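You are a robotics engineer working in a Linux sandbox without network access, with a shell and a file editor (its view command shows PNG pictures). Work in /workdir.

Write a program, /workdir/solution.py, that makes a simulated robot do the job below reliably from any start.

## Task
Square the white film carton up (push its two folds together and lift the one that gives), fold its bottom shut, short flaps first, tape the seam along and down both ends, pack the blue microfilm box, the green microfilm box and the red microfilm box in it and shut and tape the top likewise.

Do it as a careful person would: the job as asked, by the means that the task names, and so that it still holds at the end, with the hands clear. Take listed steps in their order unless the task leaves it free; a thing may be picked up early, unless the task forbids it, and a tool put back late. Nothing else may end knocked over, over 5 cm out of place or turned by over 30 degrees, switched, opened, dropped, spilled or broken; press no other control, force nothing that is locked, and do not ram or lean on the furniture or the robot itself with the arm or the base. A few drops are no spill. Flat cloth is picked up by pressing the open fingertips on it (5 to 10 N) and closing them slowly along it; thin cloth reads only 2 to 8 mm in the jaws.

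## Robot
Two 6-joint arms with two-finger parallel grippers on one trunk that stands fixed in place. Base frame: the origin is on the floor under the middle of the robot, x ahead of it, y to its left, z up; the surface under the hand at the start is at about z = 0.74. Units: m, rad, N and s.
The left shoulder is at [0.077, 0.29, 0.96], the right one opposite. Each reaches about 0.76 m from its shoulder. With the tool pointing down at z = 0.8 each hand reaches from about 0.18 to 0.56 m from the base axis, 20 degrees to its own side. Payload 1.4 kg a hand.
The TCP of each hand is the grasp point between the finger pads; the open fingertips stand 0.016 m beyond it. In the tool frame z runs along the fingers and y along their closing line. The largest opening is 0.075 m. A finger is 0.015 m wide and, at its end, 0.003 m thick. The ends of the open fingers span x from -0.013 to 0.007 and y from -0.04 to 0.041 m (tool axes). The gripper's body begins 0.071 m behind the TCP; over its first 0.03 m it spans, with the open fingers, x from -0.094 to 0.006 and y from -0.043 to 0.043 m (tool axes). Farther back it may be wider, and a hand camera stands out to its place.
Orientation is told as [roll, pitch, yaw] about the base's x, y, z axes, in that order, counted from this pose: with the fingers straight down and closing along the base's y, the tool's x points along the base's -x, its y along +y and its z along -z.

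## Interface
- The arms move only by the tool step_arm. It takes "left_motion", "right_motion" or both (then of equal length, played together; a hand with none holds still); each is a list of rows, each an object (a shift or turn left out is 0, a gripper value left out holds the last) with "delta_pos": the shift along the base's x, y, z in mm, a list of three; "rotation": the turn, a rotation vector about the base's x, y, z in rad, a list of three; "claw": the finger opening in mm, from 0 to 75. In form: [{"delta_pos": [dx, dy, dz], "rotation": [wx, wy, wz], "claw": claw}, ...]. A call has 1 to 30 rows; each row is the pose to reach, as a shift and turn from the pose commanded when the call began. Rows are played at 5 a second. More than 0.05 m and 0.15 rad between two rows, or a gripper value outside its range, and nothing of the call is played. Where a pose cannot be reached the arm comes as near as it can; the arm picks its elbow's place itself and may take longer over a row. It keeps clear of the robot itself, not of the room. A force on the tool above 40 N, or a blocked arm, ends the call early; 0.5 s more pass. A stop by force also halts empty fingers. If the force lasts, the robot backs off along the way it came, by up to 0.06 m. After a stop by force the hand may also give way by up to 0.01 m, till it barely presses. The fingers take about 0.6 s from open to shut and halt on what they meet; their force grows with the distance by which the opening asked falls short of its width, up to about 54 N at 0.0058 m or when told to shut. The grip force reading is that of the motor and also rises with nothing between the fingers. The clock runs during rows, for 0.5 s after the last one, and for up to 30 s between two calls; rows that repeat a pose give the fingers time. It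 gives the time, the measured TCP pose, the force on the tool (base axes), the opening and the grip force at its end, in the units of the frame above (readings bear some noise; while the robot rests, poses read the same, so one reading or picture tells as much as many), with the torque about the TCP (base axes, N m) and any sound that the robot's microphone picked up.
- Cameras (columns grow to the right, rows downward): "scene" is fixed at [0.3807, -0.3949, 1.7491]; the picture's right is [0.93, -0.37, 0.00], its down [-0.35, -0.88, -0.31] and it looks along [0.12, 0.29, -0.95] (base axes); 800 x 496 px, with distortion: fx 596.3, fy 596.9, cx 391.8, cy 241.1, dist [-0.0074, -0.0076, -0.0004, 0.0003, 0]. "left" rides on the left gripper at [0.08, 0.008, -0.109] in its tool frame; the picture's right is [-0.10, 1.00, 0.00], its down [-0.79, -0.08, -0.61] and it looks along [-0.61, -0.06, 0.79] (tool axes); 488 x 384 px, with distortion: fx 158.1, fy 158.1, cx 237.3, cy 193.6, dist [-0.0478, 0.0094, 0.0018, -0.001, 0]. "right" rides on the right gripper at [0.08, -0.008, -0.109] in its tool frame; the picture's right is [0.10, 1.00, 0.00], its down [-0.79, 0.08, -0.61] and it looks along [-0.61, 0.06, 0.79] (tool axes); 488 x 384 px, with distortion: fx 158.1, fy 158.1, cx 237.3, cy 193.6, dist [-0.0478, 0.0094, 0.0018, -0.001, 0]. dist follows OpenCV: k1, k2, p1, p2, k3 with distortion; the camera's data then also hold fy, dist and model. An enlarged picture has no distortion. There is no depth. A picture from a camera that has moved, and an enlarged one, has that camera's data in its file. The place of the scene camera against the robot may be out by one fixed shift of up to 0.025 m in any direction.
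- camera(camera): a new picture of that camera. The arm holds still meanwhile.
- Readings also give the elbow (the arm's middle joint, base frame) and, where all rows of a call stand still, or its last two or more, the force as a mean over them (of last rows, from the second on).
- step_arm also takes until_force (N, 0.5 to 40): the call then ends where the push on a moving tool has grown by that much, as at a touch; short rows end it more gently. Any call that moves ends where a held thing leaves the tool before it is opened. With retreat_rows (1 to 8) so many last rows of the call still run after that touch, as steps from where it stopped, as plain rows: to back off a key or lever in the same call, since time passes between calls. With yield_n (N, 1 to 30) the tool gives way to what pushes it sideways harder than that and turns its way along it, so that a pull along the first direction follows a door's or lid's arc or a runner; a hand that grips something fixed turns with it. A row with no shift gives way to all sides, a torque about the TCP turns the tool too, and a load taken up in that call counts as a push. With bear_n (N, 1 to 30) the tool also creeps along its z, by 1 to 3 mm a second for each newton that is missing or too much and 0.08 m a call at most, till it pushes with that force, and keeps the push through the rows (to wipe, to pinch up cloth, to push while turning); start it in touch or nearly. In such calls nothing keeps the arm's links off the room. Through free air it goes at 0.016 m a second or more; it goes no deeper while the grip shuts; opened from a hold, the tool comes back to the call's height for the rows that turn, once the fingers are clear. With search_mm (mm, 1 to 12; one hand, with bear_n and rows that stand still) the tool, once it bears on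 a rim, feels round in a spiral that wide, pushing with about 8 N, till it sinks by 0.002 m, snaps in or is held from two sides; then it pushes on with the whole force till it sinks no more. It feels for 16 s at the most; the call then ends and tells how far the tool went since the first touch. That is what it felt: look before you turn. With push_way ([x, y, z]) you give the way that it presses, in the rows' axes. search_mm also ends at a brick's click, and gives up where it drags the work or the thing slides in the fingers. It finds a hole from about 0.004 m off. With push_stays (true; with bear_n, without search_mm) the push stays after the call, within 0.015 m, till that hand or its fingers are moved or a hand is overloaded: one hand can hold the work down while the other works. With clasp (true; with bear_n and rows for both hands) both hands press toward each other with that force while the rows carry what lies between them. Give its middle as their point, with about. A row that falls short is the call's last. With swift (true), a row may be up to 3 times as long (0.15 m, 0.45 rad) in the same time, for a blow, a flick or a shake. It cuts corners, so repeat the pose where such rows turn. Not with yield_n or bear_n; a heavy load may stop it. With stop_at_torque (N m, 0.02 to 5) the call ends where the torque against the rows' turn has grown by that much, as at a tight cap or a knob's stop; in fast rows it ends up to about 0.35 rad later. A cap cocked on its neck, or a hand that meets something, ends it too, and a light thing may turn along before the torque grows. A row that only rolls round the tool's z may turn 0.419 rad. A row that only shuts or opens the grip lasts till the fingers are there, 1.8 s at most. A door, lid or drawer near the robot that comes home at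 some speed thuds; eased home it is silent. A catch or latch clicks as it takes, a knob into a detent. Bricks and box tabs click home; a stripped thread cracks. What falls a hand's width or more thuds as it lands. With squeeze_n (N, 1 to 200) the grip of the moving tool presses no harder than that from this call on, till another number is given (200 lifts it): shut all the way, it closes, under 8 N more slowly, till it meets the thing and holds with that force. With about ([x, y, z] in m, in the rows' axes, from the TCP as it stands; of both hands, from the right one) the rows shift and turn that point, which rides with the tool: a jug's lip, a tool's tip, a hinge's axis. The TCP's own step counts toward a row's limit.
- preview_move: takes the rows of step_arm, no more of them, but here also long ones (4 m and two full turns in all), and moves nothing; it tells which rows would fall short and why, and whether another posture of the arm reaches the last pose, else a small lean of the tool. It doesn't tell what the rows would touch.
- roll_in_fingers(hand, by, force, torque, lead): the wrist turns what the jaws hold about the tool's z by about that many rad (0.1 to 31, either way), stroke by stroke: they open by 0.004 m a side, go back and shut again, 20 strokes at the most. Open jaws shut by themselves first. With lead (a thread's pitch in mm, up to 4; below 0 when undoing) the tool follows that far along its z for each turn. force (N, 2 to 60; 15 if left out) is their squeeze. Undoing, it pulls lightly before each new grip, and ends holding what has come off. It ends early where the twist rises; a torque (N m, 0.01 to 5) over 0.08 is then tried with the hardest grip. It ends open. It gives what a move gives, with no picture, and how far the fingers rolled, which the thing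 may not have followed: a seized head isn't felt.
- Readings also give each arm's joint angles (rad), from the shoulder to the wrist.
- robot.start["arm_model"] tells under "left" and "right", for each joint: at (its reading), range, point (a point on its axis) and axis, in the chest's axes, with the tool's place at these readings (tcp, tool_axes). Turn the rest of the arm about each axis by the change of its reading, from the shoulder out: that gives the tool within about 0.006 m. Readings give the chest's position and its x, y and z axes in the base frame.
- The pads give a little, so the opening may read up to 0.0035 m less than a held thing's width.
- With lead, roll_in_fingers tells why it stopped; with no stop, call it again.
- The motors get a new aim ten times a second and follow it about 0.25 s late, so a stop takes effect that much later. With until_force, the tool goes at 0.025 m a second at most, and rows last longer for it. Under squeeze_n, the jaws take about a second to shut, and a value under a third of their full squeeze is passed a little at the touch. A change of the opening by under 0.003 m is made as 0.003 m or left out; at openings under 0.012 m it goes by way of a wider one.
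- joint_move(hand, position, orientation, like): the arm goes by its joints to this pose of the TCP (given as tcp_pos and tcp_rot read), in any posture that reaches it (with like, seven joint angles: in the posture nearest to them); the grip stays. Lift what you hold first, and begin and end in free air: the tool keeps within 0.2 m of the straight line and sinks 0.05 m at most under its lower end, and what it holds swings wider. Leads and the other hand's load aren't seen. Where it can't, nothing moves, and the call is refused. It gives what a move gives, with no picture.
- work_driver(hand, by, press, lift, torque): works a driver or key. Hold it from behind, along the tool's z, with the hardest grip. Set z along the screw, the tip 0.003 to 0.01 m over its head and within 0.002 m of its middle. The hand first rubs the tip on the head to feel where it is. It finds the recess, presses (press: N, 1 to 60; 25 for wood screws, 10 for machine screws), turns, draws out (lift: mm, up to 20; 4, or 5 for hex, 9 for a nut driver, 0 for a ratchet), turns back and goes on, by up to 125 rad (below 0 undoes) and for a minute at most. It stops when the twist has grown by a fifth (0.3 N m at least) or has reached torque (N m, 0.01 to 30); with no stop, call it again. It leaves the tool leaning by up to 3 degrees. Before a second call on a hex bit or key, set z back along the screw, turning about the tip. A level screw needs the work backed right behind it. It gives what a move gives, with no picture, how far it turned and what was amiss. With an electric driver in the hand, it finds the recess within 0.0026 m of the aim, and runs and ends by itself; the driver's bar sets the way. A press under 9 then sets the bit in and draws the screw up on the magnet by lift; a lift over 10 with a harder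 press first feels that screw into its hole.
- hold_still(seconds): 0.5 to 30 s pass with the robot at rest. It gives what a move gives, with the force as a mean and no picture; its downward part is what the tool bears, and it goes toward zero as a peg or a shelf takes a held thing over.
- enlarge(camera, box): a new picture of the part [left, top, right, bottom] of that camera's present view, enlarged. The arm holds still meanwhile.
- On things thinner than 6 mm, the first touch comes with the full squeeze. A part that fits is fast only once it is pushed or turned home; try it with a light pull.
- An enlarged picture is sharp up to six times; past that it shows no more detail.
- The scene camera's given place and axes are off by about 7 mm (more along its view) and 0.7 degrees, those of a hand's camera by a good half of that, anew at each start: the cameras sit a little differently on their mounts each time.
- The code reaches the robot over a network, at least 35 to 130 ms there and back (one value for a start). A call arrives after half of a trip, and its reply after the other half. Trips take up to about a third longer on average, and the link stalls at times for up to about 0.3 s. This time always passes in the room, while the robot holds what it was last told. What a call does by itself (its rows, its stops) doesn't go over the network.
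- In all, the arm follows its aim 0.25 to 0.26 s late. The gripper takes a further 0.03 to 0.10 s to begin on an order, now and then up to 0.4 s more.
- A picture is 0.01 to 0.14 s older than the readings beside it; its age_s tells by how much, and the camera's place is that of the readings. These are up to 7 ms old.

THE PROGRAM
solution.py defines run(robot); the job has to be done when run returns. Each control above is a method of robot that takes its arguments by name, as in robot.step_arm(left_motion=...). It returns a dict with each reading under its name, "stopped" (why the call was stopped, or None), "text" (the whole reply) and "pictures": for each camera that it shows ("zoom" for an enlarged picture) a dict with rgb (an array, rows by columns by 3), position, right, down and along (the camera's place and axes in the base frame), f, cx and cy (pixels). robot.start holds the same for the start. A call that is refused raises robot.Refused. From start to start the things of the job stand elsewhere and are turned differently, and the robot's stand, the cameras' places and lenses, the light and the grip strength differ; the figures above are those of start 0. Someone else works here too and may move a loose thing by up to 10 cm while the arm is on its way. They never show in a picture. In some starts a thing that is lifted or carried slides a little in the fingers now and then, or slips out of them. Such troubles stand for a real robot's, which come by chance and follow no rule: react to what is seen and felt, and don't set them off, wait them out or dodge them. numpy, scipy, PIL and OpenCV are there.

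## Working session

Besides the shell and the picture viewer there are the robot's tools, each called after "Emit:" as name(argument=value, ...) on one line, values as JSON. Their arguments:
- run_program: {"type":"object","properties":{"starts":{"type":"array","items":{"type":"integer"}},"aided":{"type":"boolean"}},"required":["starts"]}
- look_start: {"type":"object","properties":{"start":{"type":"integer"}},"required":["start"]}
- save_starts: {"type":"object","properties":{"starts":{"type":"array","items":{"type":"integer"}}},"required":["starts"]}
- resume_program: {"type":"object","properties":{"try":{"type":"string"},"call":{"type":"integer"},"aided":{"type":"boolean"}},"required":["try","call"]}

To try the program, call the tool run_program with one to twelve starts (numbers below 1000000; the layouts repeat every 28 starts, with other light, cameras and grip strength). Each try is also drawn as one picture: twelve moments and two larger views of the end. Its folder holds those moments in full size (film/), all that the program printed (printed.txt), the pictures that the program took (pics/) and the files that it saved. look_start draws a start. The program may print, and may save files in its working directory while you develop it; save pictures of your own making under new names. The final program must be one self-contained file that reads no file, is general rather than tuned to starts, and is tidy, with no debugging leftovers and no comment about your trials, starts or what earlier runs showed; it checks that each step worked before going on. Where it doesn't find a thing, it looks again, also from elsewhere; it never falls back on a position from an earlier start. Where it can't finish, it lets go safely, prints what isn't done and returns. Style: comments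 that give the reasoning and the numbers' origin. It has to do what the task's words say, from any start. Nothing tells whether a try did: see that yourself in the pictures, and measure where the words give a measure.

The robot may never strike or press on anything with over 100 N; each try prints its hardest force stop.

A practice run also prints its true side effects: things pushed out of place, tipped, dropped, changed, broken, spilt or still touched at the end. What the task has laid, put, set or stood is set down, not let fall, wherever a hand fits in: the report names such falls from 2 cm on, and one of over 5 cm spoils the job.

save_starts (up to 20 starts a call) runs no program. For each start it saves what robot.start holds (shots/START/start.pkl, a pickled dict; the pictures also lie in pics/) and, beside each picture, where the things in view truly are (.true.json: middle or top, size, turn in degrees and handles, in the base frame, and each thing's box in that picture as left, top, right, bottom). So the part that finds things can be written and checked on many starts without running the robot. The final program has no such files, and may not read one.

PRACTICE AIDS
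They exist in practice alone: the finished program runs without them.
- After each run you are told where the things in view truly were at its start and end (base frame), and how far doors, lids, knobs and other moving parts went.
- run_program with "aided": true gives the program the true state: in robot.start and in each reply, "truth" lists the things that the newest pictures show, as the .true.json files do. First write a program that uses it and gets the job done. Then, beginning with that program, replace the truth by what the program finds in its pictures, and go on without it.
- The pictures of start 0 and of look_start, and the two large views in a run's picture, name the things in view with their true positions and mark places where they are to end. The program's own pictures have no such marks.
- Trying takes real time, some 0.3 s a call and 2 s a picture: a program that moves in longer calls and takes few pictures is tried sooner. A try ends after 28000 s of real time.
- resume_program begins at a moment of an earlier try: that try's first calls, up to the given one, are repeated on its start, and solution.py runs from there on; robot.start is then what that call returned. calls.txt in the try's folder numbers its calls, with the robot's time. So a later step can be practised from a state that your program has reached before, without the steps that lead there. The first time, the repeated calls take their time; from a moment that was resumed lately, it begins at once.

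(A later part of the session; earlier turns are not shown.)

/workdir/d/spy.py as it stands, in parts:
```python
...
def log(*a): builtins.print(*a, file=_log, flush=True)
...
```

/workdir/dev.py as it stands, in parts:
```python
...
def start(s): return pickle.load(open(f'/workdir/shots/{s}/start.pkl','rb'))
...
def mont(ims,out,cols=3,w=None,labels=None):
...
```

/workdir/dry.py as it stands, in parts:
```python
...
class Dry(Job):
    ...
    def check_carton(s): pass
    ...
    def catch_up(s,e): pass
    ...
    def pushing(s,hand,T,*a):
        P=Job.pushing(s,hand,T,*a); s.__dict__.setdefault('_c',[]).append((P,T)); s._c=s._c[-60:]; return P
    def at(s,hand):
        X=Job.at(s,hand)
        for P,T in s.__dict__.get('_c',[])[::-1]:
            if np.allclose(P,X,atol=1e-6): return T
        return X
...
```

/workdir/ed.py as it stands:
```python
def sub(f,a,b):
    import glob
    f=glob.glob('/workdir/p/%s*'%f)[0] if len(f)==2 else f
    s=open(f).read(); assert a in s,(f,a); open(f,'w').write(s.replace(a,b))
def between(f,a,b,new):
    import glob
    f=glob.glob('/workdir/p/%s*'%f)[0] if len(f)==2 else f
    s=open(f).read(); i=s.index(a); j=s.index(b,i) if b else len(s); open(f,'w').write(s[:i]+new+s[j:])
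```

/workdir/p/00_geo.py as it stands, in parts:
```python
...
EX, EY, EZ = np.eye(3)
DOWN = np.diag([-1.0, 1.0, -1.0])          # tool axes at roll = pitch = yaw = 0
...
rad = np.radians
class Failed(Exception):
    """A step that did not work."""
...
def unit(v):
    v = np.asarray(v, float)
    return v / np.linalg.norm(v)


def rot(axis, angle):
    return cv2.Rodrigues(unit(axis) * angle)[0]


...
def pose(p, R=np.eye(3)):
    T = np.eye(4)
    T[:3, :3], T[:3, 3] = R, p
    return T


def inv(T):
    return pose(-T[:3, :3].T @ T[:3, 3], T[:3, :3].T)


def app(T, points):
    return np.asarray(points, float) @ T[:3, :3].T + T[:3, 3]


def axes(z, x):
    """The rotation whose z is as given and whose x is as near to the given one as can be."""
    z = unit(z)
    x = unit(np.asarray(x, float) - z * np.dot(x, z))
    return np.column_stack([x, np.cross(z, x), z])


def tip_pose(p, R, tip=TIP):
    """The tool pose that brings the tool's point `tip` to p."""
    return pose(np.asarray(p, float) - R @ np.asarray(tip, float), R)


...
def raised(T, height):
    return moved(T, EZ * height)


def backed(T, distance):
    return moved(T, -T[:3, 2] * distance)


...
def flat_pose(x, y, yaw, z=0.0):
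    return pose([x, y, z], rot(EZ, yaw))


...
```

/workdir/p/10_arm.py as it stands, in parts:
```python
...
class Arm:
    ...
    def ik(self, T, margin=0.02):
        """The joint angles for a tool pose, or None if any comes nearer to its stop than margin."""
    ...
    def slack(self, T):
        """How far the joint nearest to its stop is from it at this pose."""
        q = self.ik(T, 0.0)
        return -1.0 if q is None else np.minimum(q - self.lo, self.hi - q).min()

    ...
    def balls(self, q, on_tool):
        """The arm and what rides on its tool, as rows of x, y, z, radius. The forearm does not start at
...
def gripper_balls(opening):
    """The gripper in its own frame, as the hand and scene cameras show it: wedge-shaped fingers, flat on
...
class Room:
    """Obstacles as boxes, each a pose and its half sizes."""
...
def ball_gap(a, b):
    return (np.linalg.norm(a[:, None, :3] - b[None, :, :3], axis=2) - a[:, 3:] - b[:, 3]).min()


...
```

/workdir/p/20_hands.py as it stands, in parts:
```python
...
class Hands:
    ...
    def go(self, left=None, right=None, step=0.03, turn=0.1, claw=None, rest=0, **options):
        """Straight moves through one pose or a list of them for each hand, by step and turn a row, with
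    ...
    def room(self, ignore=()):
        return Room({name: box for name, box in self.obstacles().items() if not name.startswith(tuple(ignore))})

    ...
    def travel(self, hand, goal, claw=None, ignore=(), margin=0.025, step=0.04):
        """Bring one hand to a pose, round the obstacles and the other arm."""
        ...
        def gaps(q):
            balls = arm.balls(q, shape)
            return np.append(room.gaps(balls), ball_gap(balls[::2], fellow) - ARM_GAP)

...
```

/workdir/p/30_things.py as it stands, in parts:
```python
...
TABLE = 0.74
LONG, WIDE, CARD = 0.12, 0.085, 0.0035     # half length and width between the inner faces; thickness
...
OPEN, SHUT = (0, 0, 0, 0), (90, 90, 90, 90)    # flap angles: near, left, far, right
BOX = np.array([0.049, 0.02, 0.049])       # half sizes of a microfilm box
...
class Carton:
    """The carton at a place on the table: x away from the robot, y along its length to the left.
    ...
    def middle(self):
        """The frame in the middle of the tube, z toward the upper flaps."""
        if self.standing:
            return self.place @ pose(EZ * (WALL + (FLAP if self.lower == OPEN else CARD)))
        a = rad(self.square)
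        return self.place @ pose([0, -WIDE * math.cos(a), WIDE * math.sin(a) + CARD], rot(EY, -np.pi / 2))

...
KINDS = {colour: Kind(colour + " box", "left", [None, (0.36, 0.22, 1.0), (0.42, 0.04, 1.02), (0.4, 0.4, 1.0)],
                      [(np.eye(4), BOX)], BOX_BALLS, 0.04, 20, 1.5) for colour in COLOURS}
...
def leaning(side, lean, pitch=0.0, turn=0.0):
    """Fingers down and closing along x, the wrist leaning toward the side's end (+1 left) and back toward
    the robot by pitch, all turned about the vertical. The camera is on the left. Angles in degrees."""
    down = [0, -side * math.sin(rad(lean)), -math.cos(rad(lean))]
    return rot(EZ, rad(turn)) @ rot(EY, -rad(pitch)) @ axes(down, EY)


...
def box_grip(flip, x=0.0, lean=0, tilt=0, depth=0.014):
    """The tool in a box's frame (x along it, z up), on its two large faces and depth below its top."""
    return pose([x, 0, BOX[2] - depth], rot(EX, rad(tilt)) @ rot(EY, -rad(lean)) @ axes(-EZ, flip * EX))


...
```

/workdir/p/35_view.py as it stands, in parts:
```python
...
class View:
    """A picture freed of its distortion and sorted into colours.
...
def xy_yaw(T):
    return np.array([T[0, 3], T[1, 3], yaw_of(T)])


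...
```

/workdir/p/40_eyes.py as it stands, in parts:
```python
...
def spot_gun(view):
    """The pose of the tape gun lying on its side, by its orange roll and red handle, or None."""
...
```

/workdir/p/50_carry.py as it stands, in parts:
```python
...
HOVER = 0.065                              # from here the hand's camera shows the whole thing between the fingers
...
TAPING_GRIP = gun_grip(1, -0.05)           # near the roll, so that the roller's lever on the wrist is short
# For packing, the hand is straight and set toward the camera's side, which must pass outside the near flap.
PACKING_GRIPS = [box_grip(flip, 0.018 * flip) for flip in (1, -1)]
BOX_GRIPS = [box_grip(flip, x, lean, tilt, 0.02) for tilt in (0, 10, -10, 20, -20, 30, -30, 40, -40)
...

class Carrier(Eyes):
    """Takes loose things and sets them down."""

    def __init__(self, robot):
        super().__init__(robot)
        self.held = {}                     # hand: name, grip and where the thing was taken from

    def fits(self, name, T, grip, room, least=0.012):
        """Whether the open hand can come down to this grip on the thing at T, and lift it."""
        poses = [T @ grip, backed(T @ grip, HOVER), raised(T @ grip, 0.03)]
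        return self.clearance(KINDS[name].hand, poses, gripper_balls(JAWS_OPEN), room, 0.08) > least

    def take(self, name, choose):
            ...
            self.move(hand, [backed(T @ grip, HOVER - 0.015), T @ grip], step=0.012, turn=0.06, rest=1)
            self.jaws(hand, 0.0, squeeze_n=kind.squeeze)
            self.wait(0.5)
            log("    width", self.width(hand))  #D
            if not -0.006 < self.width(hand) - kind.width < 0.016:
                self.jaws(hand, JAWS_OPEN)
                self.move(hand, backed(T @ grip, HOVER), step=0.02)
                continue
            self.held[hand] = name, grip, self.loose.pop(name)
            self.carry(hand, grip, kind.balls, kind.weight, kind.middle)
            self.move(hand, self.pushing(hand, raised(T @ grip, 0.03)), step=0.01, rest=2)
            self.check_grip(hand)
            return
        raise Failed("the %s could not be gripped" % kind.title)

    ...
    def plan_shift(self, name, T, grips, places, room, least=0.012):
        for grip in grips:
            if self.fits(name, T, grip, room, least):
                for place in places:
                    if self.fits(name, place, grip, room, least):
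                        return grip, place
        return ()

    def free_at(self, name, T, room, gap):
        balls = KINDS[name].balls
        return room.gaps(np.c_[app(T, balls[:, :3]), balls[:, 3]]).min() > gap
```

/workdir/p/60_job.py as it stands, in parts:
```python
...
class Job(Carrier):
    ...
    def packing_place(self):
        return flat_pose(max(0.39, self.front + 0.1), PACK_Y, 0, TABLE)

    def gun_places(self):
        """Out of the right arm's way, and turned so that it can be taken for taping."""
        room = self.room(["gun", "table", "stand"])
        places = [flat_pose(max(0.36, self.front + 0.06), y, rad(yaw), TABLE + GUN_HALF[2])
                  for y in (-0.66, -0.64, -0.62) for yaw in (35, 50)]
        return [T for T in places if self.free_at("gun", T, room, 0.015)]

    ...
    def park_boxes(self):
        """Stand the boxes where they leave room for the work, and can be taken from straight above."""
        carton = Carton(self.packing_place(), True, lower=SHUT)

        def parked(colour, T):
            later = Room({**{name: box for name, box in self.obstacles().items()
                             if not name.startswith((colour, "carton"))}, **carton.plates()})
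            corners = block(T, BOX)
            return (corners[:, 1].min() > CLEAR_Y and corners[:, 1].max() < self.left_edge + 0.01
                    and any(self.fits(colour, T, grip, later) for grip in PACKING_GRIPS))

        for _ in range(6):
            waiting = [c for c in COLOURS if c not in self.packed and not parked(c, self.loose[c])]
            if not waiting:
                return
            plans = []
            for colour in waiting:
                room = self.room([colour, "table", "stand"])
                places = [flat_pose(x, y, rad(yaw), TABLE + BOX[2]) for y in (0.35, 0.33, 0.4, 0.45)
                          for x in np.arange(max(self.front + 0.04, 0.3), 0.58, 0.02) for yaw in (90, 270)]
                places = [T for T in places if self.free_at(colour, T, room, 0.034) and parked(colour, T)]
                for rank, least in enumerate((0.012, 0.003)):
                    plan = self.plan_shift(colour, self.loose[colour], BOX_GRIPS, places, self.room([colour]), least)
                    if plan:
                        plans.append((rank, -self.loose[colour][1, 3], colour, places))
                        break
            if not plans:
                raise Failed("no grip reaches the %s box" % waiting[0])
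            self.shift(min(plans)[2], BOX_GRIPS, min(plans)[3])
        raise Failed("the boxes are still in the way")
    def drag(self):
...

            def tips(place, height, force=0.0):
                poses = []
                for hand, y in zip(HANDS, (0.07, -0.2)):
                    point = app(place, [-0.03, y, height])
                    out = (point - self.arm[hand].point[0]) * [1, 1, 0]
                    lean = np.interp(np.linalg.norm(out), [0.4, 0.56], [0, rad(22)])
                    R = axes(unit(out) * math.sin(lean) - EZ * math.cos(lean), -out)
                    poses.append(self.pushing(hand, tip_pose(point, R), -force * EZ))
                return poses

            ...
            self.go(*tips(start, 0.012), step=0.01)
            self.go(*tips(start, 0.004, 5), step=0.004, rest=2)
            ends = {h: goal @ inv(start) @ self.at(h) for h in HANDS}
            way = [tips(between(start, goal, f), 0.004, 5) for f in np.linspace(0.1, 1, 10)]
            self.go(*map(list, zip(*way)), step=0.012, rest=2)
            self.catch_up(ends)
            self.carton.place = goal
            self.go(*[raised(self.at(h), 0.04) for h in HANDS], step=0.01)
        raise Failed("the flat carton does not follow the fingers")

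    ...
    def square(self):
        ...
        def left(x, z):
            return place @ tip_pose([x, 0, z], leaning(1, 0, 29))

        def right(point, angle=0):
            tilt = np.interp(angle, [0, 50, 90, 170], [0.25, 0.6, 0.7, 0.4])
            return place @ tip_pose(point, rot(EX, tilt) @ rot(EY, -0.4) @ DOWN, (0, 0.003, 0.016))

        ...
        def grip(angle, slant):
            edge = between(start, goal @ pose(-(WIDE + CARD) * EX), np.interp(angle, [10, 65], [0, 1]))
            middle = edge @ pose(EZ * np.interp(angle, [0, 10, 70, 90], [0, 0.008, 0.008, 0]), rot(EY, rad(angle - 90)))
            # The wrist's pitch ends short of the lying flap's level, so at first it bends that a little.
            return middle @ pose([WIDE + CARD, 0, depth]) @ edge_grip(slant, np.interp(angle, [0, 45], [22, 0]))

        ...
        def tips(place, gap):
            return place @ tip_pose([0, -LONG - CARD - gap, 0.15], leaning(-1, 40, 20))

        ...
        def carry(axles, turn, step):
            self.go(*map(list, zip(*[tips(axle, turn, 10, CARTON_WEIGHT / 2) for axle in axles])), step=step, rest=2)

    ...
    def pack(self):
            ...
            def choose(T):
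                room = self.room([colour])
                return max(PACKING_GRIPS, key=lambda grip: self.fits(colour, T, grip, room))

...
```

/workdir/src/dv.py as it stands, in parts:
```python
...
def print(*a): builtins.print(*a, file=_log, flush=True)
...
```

```bash
cd /workdir && python3 - <<'E'
import sys; sys.path.insert(0,'/workdir')
from ed import *
sub('50','''PACKING_GRIPS = [box_grip(flip, 0.018 * flip) for flip in (1, -1)]''','''PACKING_GRIPS = [box_grip(flip, 0.018 * flip, 0, tilt) for tilt in (0, 12, -12) for flip in (1, -1)]''')
sub('50','''class Carrier(Eyes):''','''def settled(grip):
    """Jaws that shut askew on a light thing turn it square to them."""
    return pose(grip[:3, 3], axes(grip[:3, 2] * [1, 0, 1], grip[:3, 0]))


class Carrier(Eyes):''')
sub('50','''            self.held[hand] = name, grip, self.loose.pop(name)
            self.carry(hand, grip, kind''','''            self.held[hand] = name, settled(grip), self.loose.pop(name)
            self.carry(hand, settled(grip), kind''')
sub('50','if self.fits(name, place, grip, room, least):','if self.fits(name, place, settled(grip), room, least):')
sub('60','any(self.fits(colour, T, grip, later) for grip in PACKING_GRIPS))','any(self.fits(colour, T, grip, later, 0.004) for grip in PACKING_GRIPS))')
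sub('60','''                places = [flat_pose(x, y, rad(yaw), TABLE + BOX[2]) for y in (0.35, 0.33, 0.4, 0.45)
                          for x in np.arange(max(self.front + 0.04, 0.3), 0.58, 0.02) for yaw in (90, 270)]
                places = [T for T in places if self.free_at(colour, T, room, 0.034) and parked(colour, T)]
''','''                places = [T for T in row if self.free_at(colour, T, room, 0.03) and parked(colour, T)]
''')
sub('60','''        carton = Carton(self.packing_place(), True, lower=SHUT)
''','''        carton = Carton(self.packing_place(), True, lower=SHUT)
        # A straight hand reaches 0.55 m out; a deep stand leaves just room for three boxes in a row.
        first = max(self.front + 0.028, 0.28)
        xs = np.arange(first, 0.551, min(0.085, (0.55 - first) / 2))
        row = [flat_pose(x, y, rad(yaw), TABLE + BOX[2]) for between_them in (0, 0.02, 0.04, 0.06)
               for y in (0.35, 0.33, 0.4, 0.45) for x in xs + between_them for yaw in (90, 270)]
''')
sub('60','''                return max(PACKING_GRIPS, key=lambda grip: self.fits(colour, T, grip, room))''','''                return max(PACKING_GRIPS, key=lambda grip: self.fits(colour, T, grip, room, 0.004))''')
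sub('60','leaning(1, 0, 29))','leaning(1, 12, 29))')
between('60','            def tips(place, height, force=0.0):','        raise Failed("the flat carton does not follow','''            def tip(hand, place, height, force=0.0):
                point = app(place, [-0.03, spots[hand], height])
                out = (point - self.arm[hand].point[0]) * [1, 1, 0]
                lean = np.interp(np.linalg.norm(out), [0.4, 0.56, 0.6], [0, rad(22), rad(28)])
                T = tip_pose(point, axes(unit(out) * math.sin(lean) - EZ * math.cos(lean), -out))
                return self.pushing(hand, T, -force * EZ)

            # If the left hand can't reach it yet, the right one begins alone, on the carton's middle.
            spots = {"left": 0.07, "right": -0.2}
            if math.dist(app(start, [-0.03, 0.07, 0])[:2], self.arm["left"].point[0, :2]) > 0.6:
                spots = {"right": -WIDE}
            for hand in spots:
                self.travel(hand, tip(hand, start, 0.05), 0.0)
            self.check_carton()
            self.go(**{h: tip(h, start, 0.012) for h in spots}, step=0.01)
            self.go(**{h: tip(h, start, 0.004, 5) for h in spots}, step=0.004, rest=2)
            ends = {h: goal @ inv(start) @ self.at(h) for h in spots}
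            self.go(**{h: [tip(h, between(start, goal, f), 0.004, 5) for f in np.linspace(0.1, 1, 10)] for h in spots},
                    step=0.012, rest=2)
            self.catch_up(ends)
            self.carton.place = goal
            self.go(**{h: raised(self.at(h), 0.04) for h in spots}, step=0.01)
''')
E
(Q=1 timeout 560 python3 dry.py 0,1,2,9,10,25 > /tmp/d1.txt 2>&1 &) ; Q=1 timeout 560 python3 dry.py 11,13,18,27,3,14 > /tmp/d2.txt 2>&1; sleep 8;  cat /tmp/d1.txt /tmp/d2.txt | grep -v "carton': -*[0-9]*} $" | cut -c1-170 | head -50
```

```text
0 4 squaring the carton t=166 cpu=1.1 (6, 4) (8, 4) arms 14 {'r:gun': 10} 
0 10 laying it on its side t=538 cpu=0.6 (9, 5) (3, 4) arms 232 {'l:blue': 9} 
1 4 squaring the carton t=146 cpu=1.2 (6, 4) (14, 4) arms 15 {'r:gun': 2} 
1 10 laying it on its side t=513 cpu=0.7 (4, 4) (9, 5) arms 230 {'l:blue': 9} 
2 1 moving the tape gun as t=4 cpu=0.0 (99, None) (99, None) arms 9000 {} FAILED no grip reaches the tape gun
9 4 squaring the carton t=158 cpu=1.0 (6, 4) (8, 4) arms 13 {'r:gun': 10} 
9 10 laying it on its side t=523 cpu=0.6 (3, 4) (9, 5) arms 232 {'l:red': 9} 
10 4 squaring the carton t=152 cpu=1.4 (8, 4) (3, 4) arms 20 {'r:gun': 2} 
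10 10 laying it on its side t=529 cpu=0.6 (9, 5) (3, 4) arms 232 {'l:green': 9} 
25 4 squaring the carton t=175 cpu=1.1 (6, 4) (8, 4) arms 17 {'r:gun': 2} 
25 10 laying it on its side t=540 cpu=0.7 (4, 4) (9, 5) arms 232 {'l:red': 9} 
11 4 squaring the carton t=151 cpu=1.5 (21, 4) (8, 4) arms 19 {'r:gun': 11} 
13 4 squaring the carton t=180 cpu=1.1 (6, 4) (8, 4) arms 14 {'r:gun': 2} 
13 10 laying it on its side t=542 cpu=0.5 (9, 5) (9, 5) arms 232 {'l:red': 1} 
18 4 squaring the carton t=146 cpu=1.1 (7, 4) (20, 4) arms 14 {'r:gun': 2} 
18 10 laying it on its side t=506 cpu=0.4 (9, 5) (9, 5) arms 232 {'l:red': 8} 
27 4 squaring the carton t=159 cpu=1.0 (6, 4) (8, 4) arms 16 {'r:gun': 10} 
27 10 laying it on its side t=525 cpu=0.4 (9, 5) (9, 5) arms 232 {'l:green': 9} 
3 4 squaring the carton t=181 cpu=1.5 (6, 4) (4, 4) arms 19 {'r:gun': 11} 
14 4 squaring the carton t=169 cpu=1.1 (6, 4) (8, 4) arms 17 {'r:gun': 10} 
14 10 laying it on its side t=535 cpu=0.6 (3, 4) (9, 5) arms 231 {'l:red': 9} 
```

```bash
cd /workdir && cat > /tmp/a.py <<'E'
exec(open('dev.py').read())
def right(point, angle=0):
    tilt = np.interp(angle, [0, 50, 90, 170], [0.25, 0.6, 0.7, 0.4])
    return tip_pose(point, rot(EX, tilt) @ rot(EY, -0.4) @ DOWN, (0, 0.003, 0.016))
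def arc(angle, r=0.155): return right([0, -LONG, 0.003] + rot(EX, -rad(angle)) @ [0, -r, -0.004], angle)
B=lambda h,T:A[h].balls(A[h].ik(T),gripper_balls(0))
for x in (0.445,0.5):
  P=flat_pose(x,-0.16,0,TABLE)
  for lean,pitch,dy in ((6,29,0),(12,29,0),(18,29,0),(12,35,0),(12,29,0.015),(6,29,0.02)):
    L=B('left',P@tip_pose([-0.132,dy,-0.005],leaning(1,lean,pitch)))
    o=[]
    for a in (90,110,125,135):
        Rr=B('right',P@arc(a)); d=np.linalg.norm(L[:,None,:3]-Rr[None,:,:3],axis=2)-L[:,3:]-Rr[:,3]; i,j=np.unravel_index(d.argmin(),d.shape); o.append((round(1e3*d.min()),int(len(L)-i),int(len(L)-j)))
    print(x,lean,pitch,dy,o)
  Rr=B('right',P@right([0,-0.303,0]))
  for gx,gy,yaw in ((0.36,-0.66,35),(0.42,-0.66,35),(0.42,-0.66,20),(0.42,-0.68,20),(0.44,-0.66,10)):
    G=flat_pose(gx,gy,rad(yaw),TABLE+0.029); room=Room({i:(G@at,h) for i,(at,h) in enumerate(KINDS['gun'].blocks)})
    print('  gun',gx,gy,yaw,room.gaps(Rr).min().round(3),[round(np.degrees(A['right'].slack(T))) for T in (G@TAPING_GRIP,backed(G@TAPING_GRIP,HOVER))])
E
python3 /tmp/a.py; python3 - <<'E'
exec(open('/workdir/dev.py').read())
mont(['/workdir/shots/%d/pics/'%n+os.path.basename(glob.glob('/workdir/shots/%d/pics/*scene.png'%n)[0]) for n in (2,3,1,13)],'a.jpg',2,640)
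E
```

```text
0.445 6 29 0 [(75, 19, 22), (37, 19, 22), (21, 19, 22), (21, 19, 22)]
0.445 12 29 0 [(90, 19, 22), (45, 19, 22), (22, 19, 22), (16, 19, 22)]
0.445 18 29 0 [(108, 19, 22), (59, 19, 22), (29, 19, 22), (18, 19, 22)]
0.445 12 35 0 [(93, 19, 7), (62, 19, 22), (42, 19, 22), (36, 19, 22)]
0.445 12 29 0.015 [(103, 19, 22), (55, 19, 22), (26, 19, 22), (16, 19, 22)]
0.445 6 29 0.02 [(90, 19, 22), (47, 19, 22), (22, 19, 22), (16, 19, 22)]
  gun 0.36 -0.66 35 0.018 [32, 21]
  gun 0.42 -0.66 35 0.031 [22, 9]
  gun 0.42 -0.66 20 0.052 [14, 14]
  gun 0.42 -0.68 20 0.065 [15, 14]
  gun 0.44 -0.66 10 0.066 [2, 2]
0.5 6 29 0 [(73, 19, 22), (33, 19, 22), (15, 19, 22), (14, 19, 22)]
0.5 12 29 0 [(90, 19, 22), (43, 19, 22), (17, 19, 22), (10, 19, 22)]
0.5 18 29 0 [(109, 19, 22), (58, 19, 22), (26, 19, 22), (14, 19, 22)]
0.5 12 35 0 [(101, 19, 22), (59, 19, 22), (36, 19, 22), (30, 19, 22)]
0.5 12 29 0.015 [(103, 19, 22), (53, 19, 22), (23, 19, 22), (11, 19, 22)]
0.5 6 29 0.02 [(90, 19, 22), (44, 19, 22), (17, 19, 22), (9, 19, 22)]
  gun 0.36 -0.66 35 0.013 [32, 21]
  gun 0.42 -0.66 35 0.019 [22, 9]
  gun 0.42 -0.66 20 0.039 [14, 14]
  gun 0.42 -0.68 20 0.052 [15, 14]
  gun 0.44 -0.66 10 0.058 [2, 2]
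```

View /workdir/v/a.jpg

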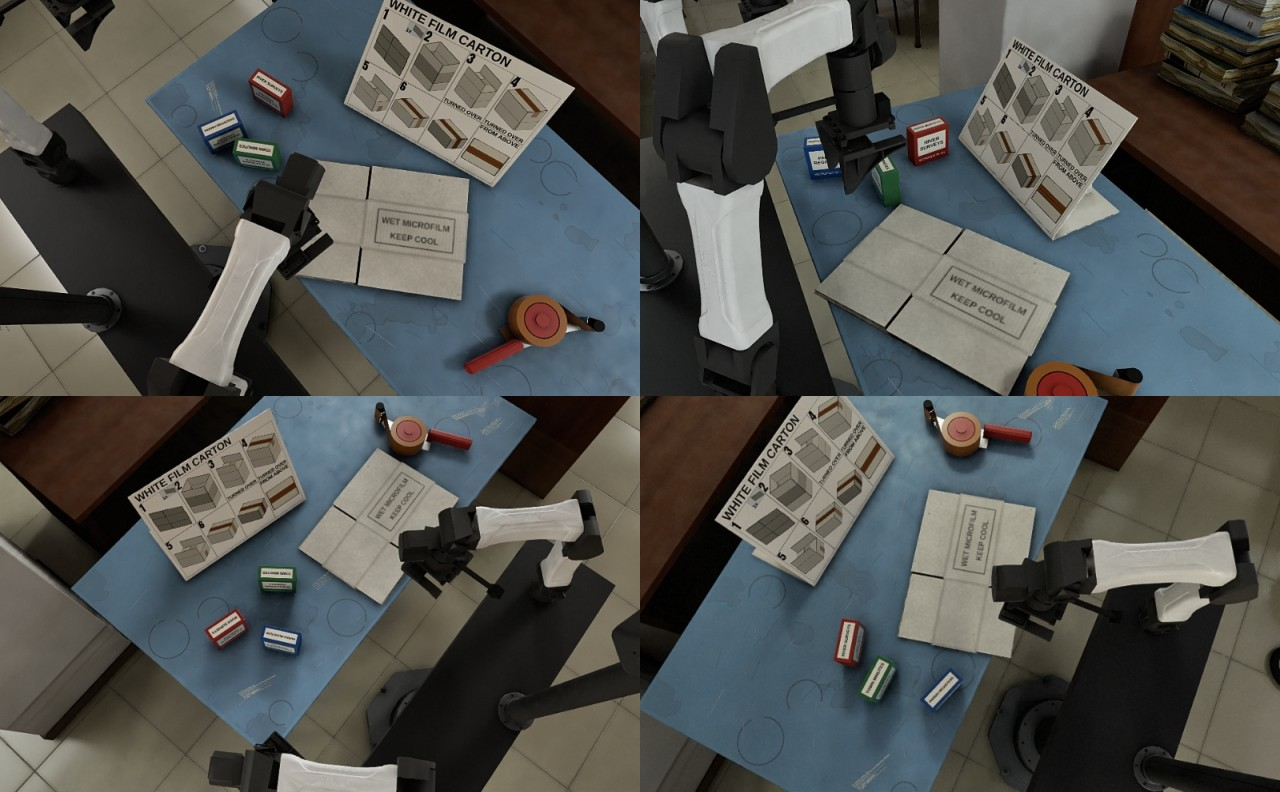

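```bash
cd /workdir && cat > /tmp/a.py <<'E'
exec(open('dev.py').read())
B=lambda h,T:A[h].balls(A[h].ik(T),gripper_balls(0))
for x in (0.43,0.53):
  P=flat_pose(x,-0.17,0,TABLE)
  for lean,pitch,rp,rt in ((10,28,-0.4,0),(10,28,-0.25,0),(10,28,-0.1,0),(10,28,-0.4,0.2),(10,28,-0.4,0.35),(10,28,-0.55,0)):
    def right(point, angle=0):
        tilt = np.interp(angle, [0, 50, 90, 170], [0.25, 0.6, 0.7, 0.4])
        return tip_pose(point, rot(EX, tilt) @ rot(EY, rp) @ rot(EZ,rt) @ DOWN, (0, 0.003, 0.016))
    def arc(angle, r=0.155): return right([0, -LONG, 0.003] + rot(EX, -rad(angle)) @ [0, -r, -0.004], angle)
    L=B('left',P@tip_pose([-0.132,0,-0.005],leaning(1,lean,pitch)))
    o=[]
    for a in (90,110,125,135):
        Rr=B('right',P@arc(a)); o.append((round(1e3*ball_gap(L,Rr)),round(np.degrees(A['right'].slack(P@arc(a))))))
    print(x,lean,pitch,rp,rt,o)
L=pickle.load(open('layouts0.pkl','rb'))
for n in L:
    S=start(n)
    class R: pass
    r=R(); r.start=S; j=Job(r); v=View(S['pictures']['scene'],np.eye(4),j.bare); G=spot_gun(v)
    if G is not None: L[n]['loose']['gun']=G; print(n,xy_yaw(G).round(2),end=' ')
L[3]['loose']['gun']=flat_pose(0.441,-0.468,rad(20),0.769)
pickle.dump(L,open('layouts0.pkl','wb'))
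E
python3 /tmp/a.py
```

```text
0.43 10 28 -0.4 0 [(83, 45), (40, 52), (19, 57), (16, 55)]
0.43 10 28 -0.25 0 [(88, 34), (64, 45), (41, 53), (33, 58)]
0.43 10 28 -0.1 0 [(82, 20), (82, 30), (65, 38), (55, 43)]
0.43 10 28 -0.4 0.2 [(89, 45), (47, 52), (23, 57), (16, 55)]
0.43 10 28 -0.4 0.35 [(89, 45), (56, 53), (30, 57), (21, 55)]
0.43 10 28 -0.55 0 [(62, 44), (18, 49), (2, 46), (7, 44)]
0.53 10 28 -0.4 0 [(82, 43), (35, 51), (10, 58), (5, 61)]
0.53 10 28 -0.25 0 [(104, 23), (59, 33), (32, 40), (22, 45)]Traceback (most recent call last):
  File "/tmp/a.py", line 13, in <module>
    Rr=B('right',P@arc(a)); o.append((round(1e3*ball_gap(L,Rr)),round(np.degrees(A['right'].slack(P@arc(a))))))
  File "/tmp/a.py", line 2, in <lambda>
    B=lambda h,T:A[h].balls(A[h].ik(T),gripper_balls(0))
                 ~~~~~~~~~~^^^^^^^^^^^^^^^^^^^^^^^^^^^^^
  File "/workdir/p/10_arm.py", line 89, in balls
    T, joint, directions = self.chain(q)
                           ~~~~~~~~~~^^^
  File "/workdir/p/10_arm.py", line 32, in chain
    for axis, point, turn in zip(self.axis, self.point, q - self.at):
                                                        ~~^~~~~~~~~
TypeError: unsupported operand type(s) for -: 'NoneType' and 'float'
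```

```bash
cd /workdir && python3 - <<'E'
import sys; sys.path.insert(0,'/workdir')
from ed import *
sub('60','leaning(1, 12, 29))','leaning(1, 10, 28))')
sub('60','''            return place @ tip_pose(point, rot(EX, tilt) @ rot(EY, -0.4) @ DOWN, (0, 0.003, 0.016))''','''            pitch = np.interp(angle, [90, 130], [0.4, 0.2])        # its camera has to pass the left wrist
            return place @ tip_pose(point, rot(EX, tilt) @ rot(EY, -pitch) @ DOWN, (0, 0.003, 0.016))''')
sub('60','for y in (-0.66, -0.64, -0.62) for yaw in (35, 50)]','for y in (-0.67, -0.65, -0.63) for yaw in (30, 40)]')
s=open('/tmp/a.py').read(); s=s[:s.index('B=lambda')]+s[s.index("L=pickle"):]; open('/tmp/a.py','w').write(s)
E
python3 /tmp/a.py; echo
(Q=1 timeout 560 python3 dry.py 0,1,2,9,10,25,6 > /tmp/d1.txt 2>&1 &) ; Q=1 timeout 560 python3 dry.py 11,13,18,27,3,14,23 > /tmp/d2.txt 2>&1; sleep 8;  cat /tmp/d1.txt /tmp/d2.txt | grep -v "carton': -*[0-9]*} $" | cut -c1-170 | grep -v "^[0-9]* 10 lay"
```

```text
1 [ 0.62 -0.57  0.38] 2 [ 0.62 -0.61 -0.27] 5 [ 0.38 -0.48  0.21] 7 [ 0.47 -0.49 -0.06] 9 [ 0.56 -0.49  0.4 ] 12 [ 0.47 -0.67  0.23] 13 [ 0.63 -0.62  0.27] 14 [ 0.52 -0.5  -0.25] 15 [ 0.41 -0.64  0.16] 18 [ 0.51 -0.61  0.2 ] 20 [ 0.47 -0.53  0.26] 21 [ 0.38 -0.59  0.4 ] 23 [ 0.56 -0.46  0.29] 27 [ 0.49 -0.49  0.31] 
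1 4 squaring the carton t=147 cpu=1.2 (5, 4) (13, 4) arms 40 {'r:gun': 9} 
10 4 squaring the carton t=150 cpu=1.5 (7, 4) (3, 4) arms 39 {'r:gun': 8} 
13 4 squaring the carton t=180 cpu=1.1 (5, 4) (8, 4) arms 39 {'r:gun': 11} 
23 0 finding the things t=6 cpu=0.2 (99, None) (0, 4) arms 186 {} 
```

```bash
cd /workdir && OPT="{'retry':1}" python3 mk.py
```

```text
(no output)
```

Emit:
run_program(starts=[1,2,5,6], aided=true)

```text
start 1: the program ran to its end; ended at 699 s after 301 calls; force stops 0; side effects: none; picture: runs/085_start1/film.png
truly, at the start (base frame, m): white film carton middle [0.516, -0.161, 0.742], turned -87.0 degrees; blue microfilm box middle [0.51, 0.204, 0.789], turned 26.0 degrees; white film carton inside top [0.464, -0.163, 0.828], turned -87.0 degrees; green microfilm box middle [0.625, 0.081, 0.789], turned 37.0 degrees; red microfilm box middle [0.638, 0.27, 0.789], turned 75.0 degrees; white film carton left bottom flap middle [0.417, -0.13, 0.749], turned to 0.0 degrees (shut 90.0, open 0.0); white film carton front bottom flap middle [0.414, -0.166, 0.742], turned to 0.0 degrees (shut 90.0, open 0.0); white film carton left wall middle [0.514, -0.126, 0.749], turned to 2.0 degrees (shut 90.0, open 0.0); white film carton back bottom flap middle [0.422, -0.335, 0.752], turned to 0.0 degrees (shut 90.0, open 0.0); white film carton back wall middle [0.523, -0.331, 0.752], turned to 178.0 degrees (shut 90.0, open 0.0); white film carton left top flap middle [0.611, -0.122, 0.749], turned to 0.0 degrees (shut 90.0, open 0.0); white film carton front top flap middle [0.617, -0.157, 0.742], turned to 0.0 degrees (shut 90.0, open 0.0)
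truly, at the end (base frame, m): white film carton middle [0.388, -0.016, 0.884], turned -103.0 degrees; blue microfilm box middle [0.45, 0.359, 0.789], turned 86.0 degrees; white film carton inside top [0.473, -0.035, 0.936], turned -103.0 degrees; green microfilm box middle [0.542, 0.355, 0.789], turned 88.0 degrees; red microfilm box middle [0.36, 0.342, 0.789], turned 84.0 degrees; white film carton right wall middle [0.446, -0.154, 0.884], turned to 89.9 degrees (shut 90.0, open 0.0); white film carton right bottom flap middle [0.455, -0.112, 0.941], turned to 86.8 degrees (shut 90.0, open 0.0); white film carton right top flap middle [0.446, -0.154, 0.787], turned to 0.0 degrees (shut 90.0, open 0.0); red tape gun middle [0.424, -0.658, 0.769], turned 30.0 degrees; white film carton left wall middle [0.5, 0.084, 0.884], turned to 89.9 degrees (shut 90.0, open 0.0); white film carton front bottom flap middle [0.417, -0.022, 0.973], turned to 44.3 degrees (shut 90.0, open 0.0); white film carton left bottom flap middle [0.49, 0.042, 0.941], turned to 86.8 degrees (shut 90.0, open 0.0); white film carton back bottom flap middle [0.528, -0.047, 0.973], turned to 44.7 degrees (shut 90.0, open 0.0); white film carton left top flap middle [0.5, 0.084, 0.787], turned to -0.0 degrees (shut 90.0, open 0.0); white film carton back wall middle [0.557, -0.054, 0.884], turned to 90.1 degrees (shut 90.0, open 0.0)
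truly, parts that move: white film carton left bottom flap turns from 90 (shut) to 0 (open) degrees: 0 at the start, 0 to 106.8 on the way, 86.8 at the end; white film carton front bottom flap turns from 90 (shut) to 0 (open) degrees: 0 at the start, -1.4 to 90.3 on the way, 44.3 at the end; white film carton left wall turns from 90 (shut) to 0 (open) degrees: 2 at the start, 2 to 132.6 on the way, 89.9 at the end; white film carton back bottom flap turns from 90 (shut) to 0 (open) degrees: 0 at the start, -13.2 to 90.3 on the way, 44.7 at the end; white film carton back wall turns from 90 (shut) to 0 (open) degrees: 178 at the start, 47.4 to 178 on the way, 90.1 at the end; white film carton left top flap turns from 90 (shut) to 0 (open) degrees: 0 at the start, 0 to 0 on the way, -0 at the end; white film carton front top flap turns from 90 (shut) to 0 (open) degrees: 0 at the start, -3.5 to 4.6 on the way, 0.9 at the end; white film carton back top flap turns from 90 (shut) to 0 (open) degrees: 0 at the start, 0 to 7.4 on the way, 0.8 at the end
Trouble with moving the boxes aside: a move was cut short: out of reach.
Trouble with squaring the carton: the carton has not stayed square.
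Trouble with taping the bottom: the roller does not meet the carton.
Trouble with taping the bottom: the roller does not meet the carton.
Trouble with taping the bottom: the roller does not meet the carton.

start 2: the program ran to its end; ended at 314 s after 134 calls; force stops 0; side effects: none; picture: runs/085_start2/film.png
truly, at the start (base frame, m): white film carton middle [0.469, -0.175, 0.742], turned -50.0 degrees; blue microfilm box middle [0.391, 0.169, 0.789], turned -16.0 degrees; white film carton inside top [0.429, -0.209, 0.828], turned -50.0 degrees; green microfilm box middle [0.416, 0.07, 0.789], turned 129.0 degrees; red microfilm box middle [0.543, 0.171, 0.789], turned -76.0 degrees; white film carton left bottom flap middle [0.372, -0.212, 0.749], turned to 0.0 degrees (shut 90.0, open 0.0); white film carton front bottom flap middle [0.391, -0.241, 0.742], turned to 0.0 degrees (shut 90.0, open 0.0); white film carton left wall middle [0.446, -0.149, 0.749], turned to 2.0 degrees (shut 90.0, open 0.0); white film carton left top flap middle [0.52, -0.085, 0.749], turned to 0.0 degrees (shut 90.0, open 0.0); white film carton front top flap middle [0.546, -0.11, 0.742], turned to 0.0 degrees (shut 90.0, open 0.0); white film carton back bottom flap middle [0.501, -0.37, 0.752], turned to 0.0 degrees (shut 90.0, open 0.0); white film carton back wall middle [0.579, -0.305, 0.752], turned to 178.0 degrees (shut 90.0, open 0.0)
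truly, at the end (base frame, m): white film carton middle [0.559, -0.171, 0.742], turned -94.0 degrees; blue microfilm box middle [0.408, 0.33, 0.789], turned 92.0 degrees; white film carton inside top [0.507, -0.168, 0.828], turned -94.0 degrees; green microfilm box middle [0.494, 0.33, 0.789], turned 91.0 degrees; red microfilm box middle [0.33, 0.327, 0.789], turned -89.0 degrees; white film carton right bottom flap middle [0.453, -0.293, 0.828], turned to -0.0 degrees (shut 90.0, open 0.0); white film carton back bottom flap middle [0.457, -0.178, 0.916], turned to -1.0 degrees (shut 90.0, open 0.0); white film carton right wall middle [0.55, -0.3, 0.828], turned to 85.4 degrees (shut 90.0, open 0.0); white film carton back wall middle [0.558, -0.185, 0.915], turned to 94.6 degrees (shut 90.0, open 0.0); red tape gun middle [0.368, -0.674, 0.769], turned 28.0 degrees; white film carton front bottom flap middle [0.458, -0.164, 0.742], turned to 0.2 degrees (shut 90.0, open 0.0); white film carton right top flap middle [0.647, -0.306, 0.828], turned to -0.0 degrees (shut 90.0, open 0.0); white film carton back top flap middle [0.659, -0.191, 0.915], turned to 0.0 degrees (shut 90.0, open 0.0); white film carton left bottom flap middle [0.469, -0.05, 0.829], turned to 0.1 degrees (shut 90.0, open 0.0)
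truly, parts that move: white film carton left bottom flap turns from 90 (shut) to 0 (open) degrees: 0 at the start, 0 to 0.4 on the way, 0.1 at the end; white film carton front bottom flap turns from 90 (shut) to 0 (open) degrees: 0 at the start, 0 to 0.9 on the way, 0.2 at the end; white film carton left wall turns from 90 (shut) to 0 (open) degrees: 2 at the start, 2 to 133.6 on the way, 85.4 at the end; white film carton left top flap turns from 90 (shut) to 0 (open) degrees: 0 at the start, 0 to 0.1 on the way, 0.1 at the end; white film carton front top flap turns from 90 (shut) to 0 (open) degrees: 0 at the start, 0 to 0.8 on the way, 0 at the end; white film carton back bottom flap turns from 90 (shut) to 0 (open) degrees: 0 at the start, -1 to 0.3 on the way, -1 at the end; white film carton back wall turns from 90 (shut) to 0 (open) degrees: 178 at the start, 46.4 to 178 on the way, 94.6 at the end; white film carton back top flap turns from 90 (shut) to 0 (open) degrees: 0 at the start, 0 to 0 on the way, 0 at the end
Trouble with standing it bottom up: a flap is not between the fingers.
Trouble with standing it bottom up: a flap is not between the fingers.
Trouble with standing it bottom up: a flap is not between the fingers.

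start 5: the program ran to its end; ended at 312 s after 130 calls; force stops 0; side effects: none; picture: runs/085_start5/film.png
truly, at the start (base frame, m): blue microfilm box middle [0.3, 0.109, 0.789], turned 36.0 degrees; white film carton inside top [0.338, -0.065, 0.828], turned -90.0 degrees; green microfilm box middle [0.403, 0.159, 0.789], turned -84.0 degrees; red microfilm box middle [0.572, 0.194, 0.789], turned 3.0 degrees; white film carton left bottom flap middle [0.293, -0.03, 0.749], turned to 0.0 degrees (shut 90.0, open 0.0); white film carton front bottom flap middle [0.289, -0.065, 0.742], turned to 0.0 degrees (shut 90.0, open 0.0); white film carton left wall middle [0.39, -0.03, 0.749], turned to 2.0 degrees (shut 90.0, open 0.0); white film carton back bottom flap middle [0.289, -0.235, 0.752], turned to 0.0 degrees (shut 90.0, open 0.0); white film carton back wall middle [0.39, -0.235, 0.752], turned to 178.0 degrees (shut 90.0, open 0.0); white film carton left top flap middle [0.487, -0.03, 0.749], turned to 0.0 degrees (shut 90.0, open 0.0); white film carton front top flap middle [0.491, -0.065, 0.742], turned to 0.0 degrees (shut 90.0, open 0.0); white film carton back top flap middle [0.491, -0.235, 0.752], turned to 0.0 degrees (shut 90.0, open 0.0)
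truly, at the end (base frame, m): white film carton middle [0.343, -0.156, 0.884], turned -90.0 degrees; blue microfilm box middle [0.451, 0.353, 0.789], turned 89.0 degrees; white film carton inside top [0.43, -0.155, 0.936], turned -90.0 degrees; green microfilm box middle [0.368, 0.35, 0.789], turned -90.0 degrees; red microfilm box middle [0.287, 0.344, 0.789], turned -90.0 degrees; white film carton right bottom flap middle [0.431, -0.261, 0.977], turned to 25.5 degrees (shut 90.0, open 0.0); white film carton right wall middle [0.431, -0.279, 0.884], turned to 88.4 degrees (shut 90.0, open 0.0); white film carton front bottom flap middle [0.344, -0.156, 0.985], turned to 0.6 degrees (shut 90.0, open 0.0); white film carton right top flap middle [0.431, -0.279, 0.787], turned to -0.0 degrees (shut 90.0, open 0.0); red tape gun middle [0.365, -0.667, 0.769], turned 29.0 degrees; white film carton front top flap middle [0.344, -0.156, 0.783], turned to 1.1 degrees (shut 90.0, open 0.0); white film carton back bottom flap middle [0.516, -0.16, 0.985], turned to 1.5 degrees (shut 90.0, open 0.0); white film carton back wall middle [0.517, -0.16, 0.884], turned to 91.6 degrees (shut 90.0, open 0.0); white film carton left bottom flap middle [0.429, -0.056, 0.976], turned to 28.2 degrees (shut 90.0, open 0.0)
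truly, parts that move: white film carton left bottom flap turns from 90 (shut) to 0 (open) degrees: 0 at the start, -0.1 to 51.2 on the way, 28.2 at the end; white film carton front bottom flap turns from 90 (shut) to 0 (open) degrees: 0 at the start, 0 to 1.1 on the way, 0.6 at the end; white film carton left wall turns from 90 (shut) to 0 (open) degrees: 2 at the start, 2 to 134.2 on the way, 88.4 at the end; white film carton back bottom flap turns from 90 (shut) to 0 (open) degrees: 0 at the start, -11.5 to 1.7 on the way, 1.5 at the end; white film carton back wall turns from 90 (shut) to 0 (open) degrees: 178 at the start, 45.8 to 178 on the way, 91.6 at the end; white film carton left top flap turns from 90 (shut) to 0 (open) degrees: 0 at the start, 0 to 0 on the way, 0 at the end; white film carton front top flap turns from 90 (shut) to 0 (open) degrees: 0 at the start, -2.4 to 5.9 on the way, 1.1 at the end; white film carton back top flap turns from 90 (shut) to 0 (open) degrees: 0 at the start, 0 to 5.1 on the way, 1.4 at the end
Trouble with folding the bottom shut: the carton is not seen as it should be.
FAIL 7 folding the bottom shut <run_path>.Failed: the carton is not seen as it should be

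start 6: the program ran to its end; ended at 559 s after 213 calls; force stops 0; side effects: none; picture: runs/085_start6/film.png
truly, at the start (base frame, m): white film carton middle [0.49, -0.115, 0.742], turned -90.0 degrees; blue microfilm box middle [0.371, 0.161, 0.789], turned 64.0 degrees; white film carton inside top [0.438, -0.115, 0.828], turned -90.0 degrees; green microfilm box middle [0.546, 0.168, 0.789], turned 91.0 degrees; red microfilm box middle [0.665, 0.073, 0.789], turned 20.0 degrees; white film carton left bottom flap middle [0.393, -0.08, 0.749], turned to 0.0 degrees (shut 90.0, open 0.0); white film carton front bottom flap middle [0.389, -0.115, 0.742], turned to 0.0 degrees (shut 90.0, open 0.0); white film carton back bottom flap middle [0.389, -0.285, 0.752], turned to 0.0 degrees (shut 90.0, open 0.0); white film carton left wall middle [0.49, -0.08, 0.749], turned to 2.0 degrees (shut 90.0, open 0.0); white film carton back wall middle [0.49, -0.285, 0.752], turned to 178.0 degrees (shut 90.0, open 0.0); white film carton left top flap middle [0.587, -0.08, 0.749], turned to 0.0 degrees (shut 90.0, open 0.0); white film carton front top flap middle [0.591, -0.115, 0.742], turned to 0.0 degrees (shut 90.0, open 0.0)
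truly, at the end (base frame, m): white film carton middle [0.246, -0.164, 0.878], turned -101.0 degrees; blue microfilm box middle [0.422, 0.353, 0.789], turned 91.0 degrees; white film carton inside top [0.329, -0.18, 0.933], turned -101.0 degrees; green microfilm box middle [0.343, 0.356, 0.789], turned 92.0 degrees; red microfilm box middle [0.509, 0.355, 0.789], turned 98.0 degrees; white film carton right wall middle [0.308, -0.302, 0.881], turned to 88.4 degrees (shut 90.0, open 0.0); white film carton right bottom flap middle [0.315, -0.26, 0.937], turned to 88.0 degrees (shut 90.0, open 0.0); white film carton back bottom flap middle [0.388, -0.196, 0.977], turned to 34.6 degrees (shut 90.0, open 0.0); white film carton right top flap middle [0.312, -0.302, 0.783], turned to 0.4 degrees (shut 90.0, open 0.0); white film carton front bottom flap middle [0.241, -0.164, 0.979], turned to -1.5 degrees (shut 90.0, open 0.0); white film carton back wall middle [0.416, -0.2, 0.885], turned to 91.6 degrees (shut 90.0, open 0.0); white film carton left bottom flap middle [0.342, -0.104, 0.941], turned to 83.6 degrees (shut 90.0, open 0.0); white film carton back top flap middle [0.419, -0.2, 0.784], turned to 0.3 degrees (shut 90.0, open 0.0); white film carton front top flap middle [0.25, -0.164, 0.777], turned to 0.5 degrees (shut 90.0, open 0.0); red tape gun middle [0.373, -0.67, 0.769], turned 29.0 degrees; white film carton left wall middle [0.353, -0.062, 0.882], turned to 88.4 degrees (shut 90.0, open 0.0)
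truly, parts that move: white film carton left bottom flap turns from 90 (shut) to 0 (open) degrees: 0 at the start, 0 to 99.8 on the way, 83.6 at the end; white film carton front bottom flap turns from 90 (shut) to 0 (open) degrees: 0 at the start, -6.3 to 0.3 on the way, -1.5 at the end; white film carton back bottom flap turns from 90 (shut) to 0 (open) degrees: 0 at the start, -13.3 to 68.3 on the way, 34.6 at the end; white film carton left wall turns from 90 (shut) to 0 (open) degrees: 2 at the start, 2 to 134.1 on the way, 88.4 at the end; white film carton back wall turns from 90 (shut) to 0 (open) degrees: 178 at the start, 45.9 to 178 on the way, 91.6 at the end; white film carton left top flap turns from 90 (shut) to 0 (open) degrees: 0 at the start, -0.2 to 1.9 on the way, 0.6 at the end; white film carton front top flap turns from 90 (shut) to 0 (open) degrees: 0 at the start, -1.7 to 2.3 on the way, 0.5 at the end; white film carton back top flap turns from 90 (shut) to 0 (open) degrees: 0 at the start, -1.8 to 4.6 on the way, 0.3 at the end
Trouble with folding the bottom shut: a flap is not between the fingers.
Trouble with folding the bottom shut: a flap is not between the fingers.
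Trouble with folding the bottom shut: a flap is not between the fingers.
```

```bash
cd /workdir; ls runs | tail -4; cat > sm.sh <<'E'
# summary of runs: sm.sh from-number
for d in /workdir/runs/*; do n=$(basename $d | cut -d_ -f1); if [ $n -ge $1 ] && [ $n -le ${2:-999} ]; then echo "##### $(basename $d) $(grep '^==' $d/log.txt | tail -1)"; grep -B0 'TROUBLE\|STOP\|Failed\|Error\|thud\|reach' $d/log.txt | grep -v '^    raise' | cut -c1-200 | head -${N:-12}; fi; done
E
sh sm.sh 85
```

```text
085_start1
085_start2
085_start5
085_start6
##### 085_start1 == 8 taping the bottom t=486 cpu=16
      85.4 left hand out of reach, approached as far as the arm can: row 2 (row 2: the arm can't take that pose from this posture; short by 0.01 m and 0.017 rad)
    TROUBLE moving the boxes aside a move was cut short: out of reach
--
== 3 pulling the flat carton into reach t=161 cpu=8
--
    TROUBLE squaring the carton the carton has not stayed square
--
    TROUBLE taping the bottom the roller does not meet the carton
--
    TROUBLE taping the bottom the roller does not meet the carton
--
    TROUBLE taping the bottom the roller does not meet the carton
##### 085_start2 == 5 standing it bottom up t=243 cpu=8
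== 3 pulling the flat carton into reach t=140 cpu=5
--
    TROUBLE standing it bottom up a flap is not between the fingers
--
    TROUBLE standing it bottom up a flap is not between the fingers
--
    TROUBLE standing it bottom up a flap is not between the fingers
##### 085_start5 == 7 folding the bottom shut t=269 cpu=10
== 3 pulling the flat carton into reach t=140 cpu=6
--
    TROUBLE folding the bottom shut the carton is not seen as it should be
--
<run_path>.Failed: the carton is not seen as it should be
##### 085_start6 == 7 folding the bottom shut t=271 cpu=9
== 3 pulling the flat carton into reach t=138 cpu=6
--
    TROUBLE folding the bottom shut a flap is not between the fingers
--
    TROUBLE folding the bottom shut a flap is not between the fingers
--
    TROUBLE folding the bottom shut a flap is not between the fingers
```

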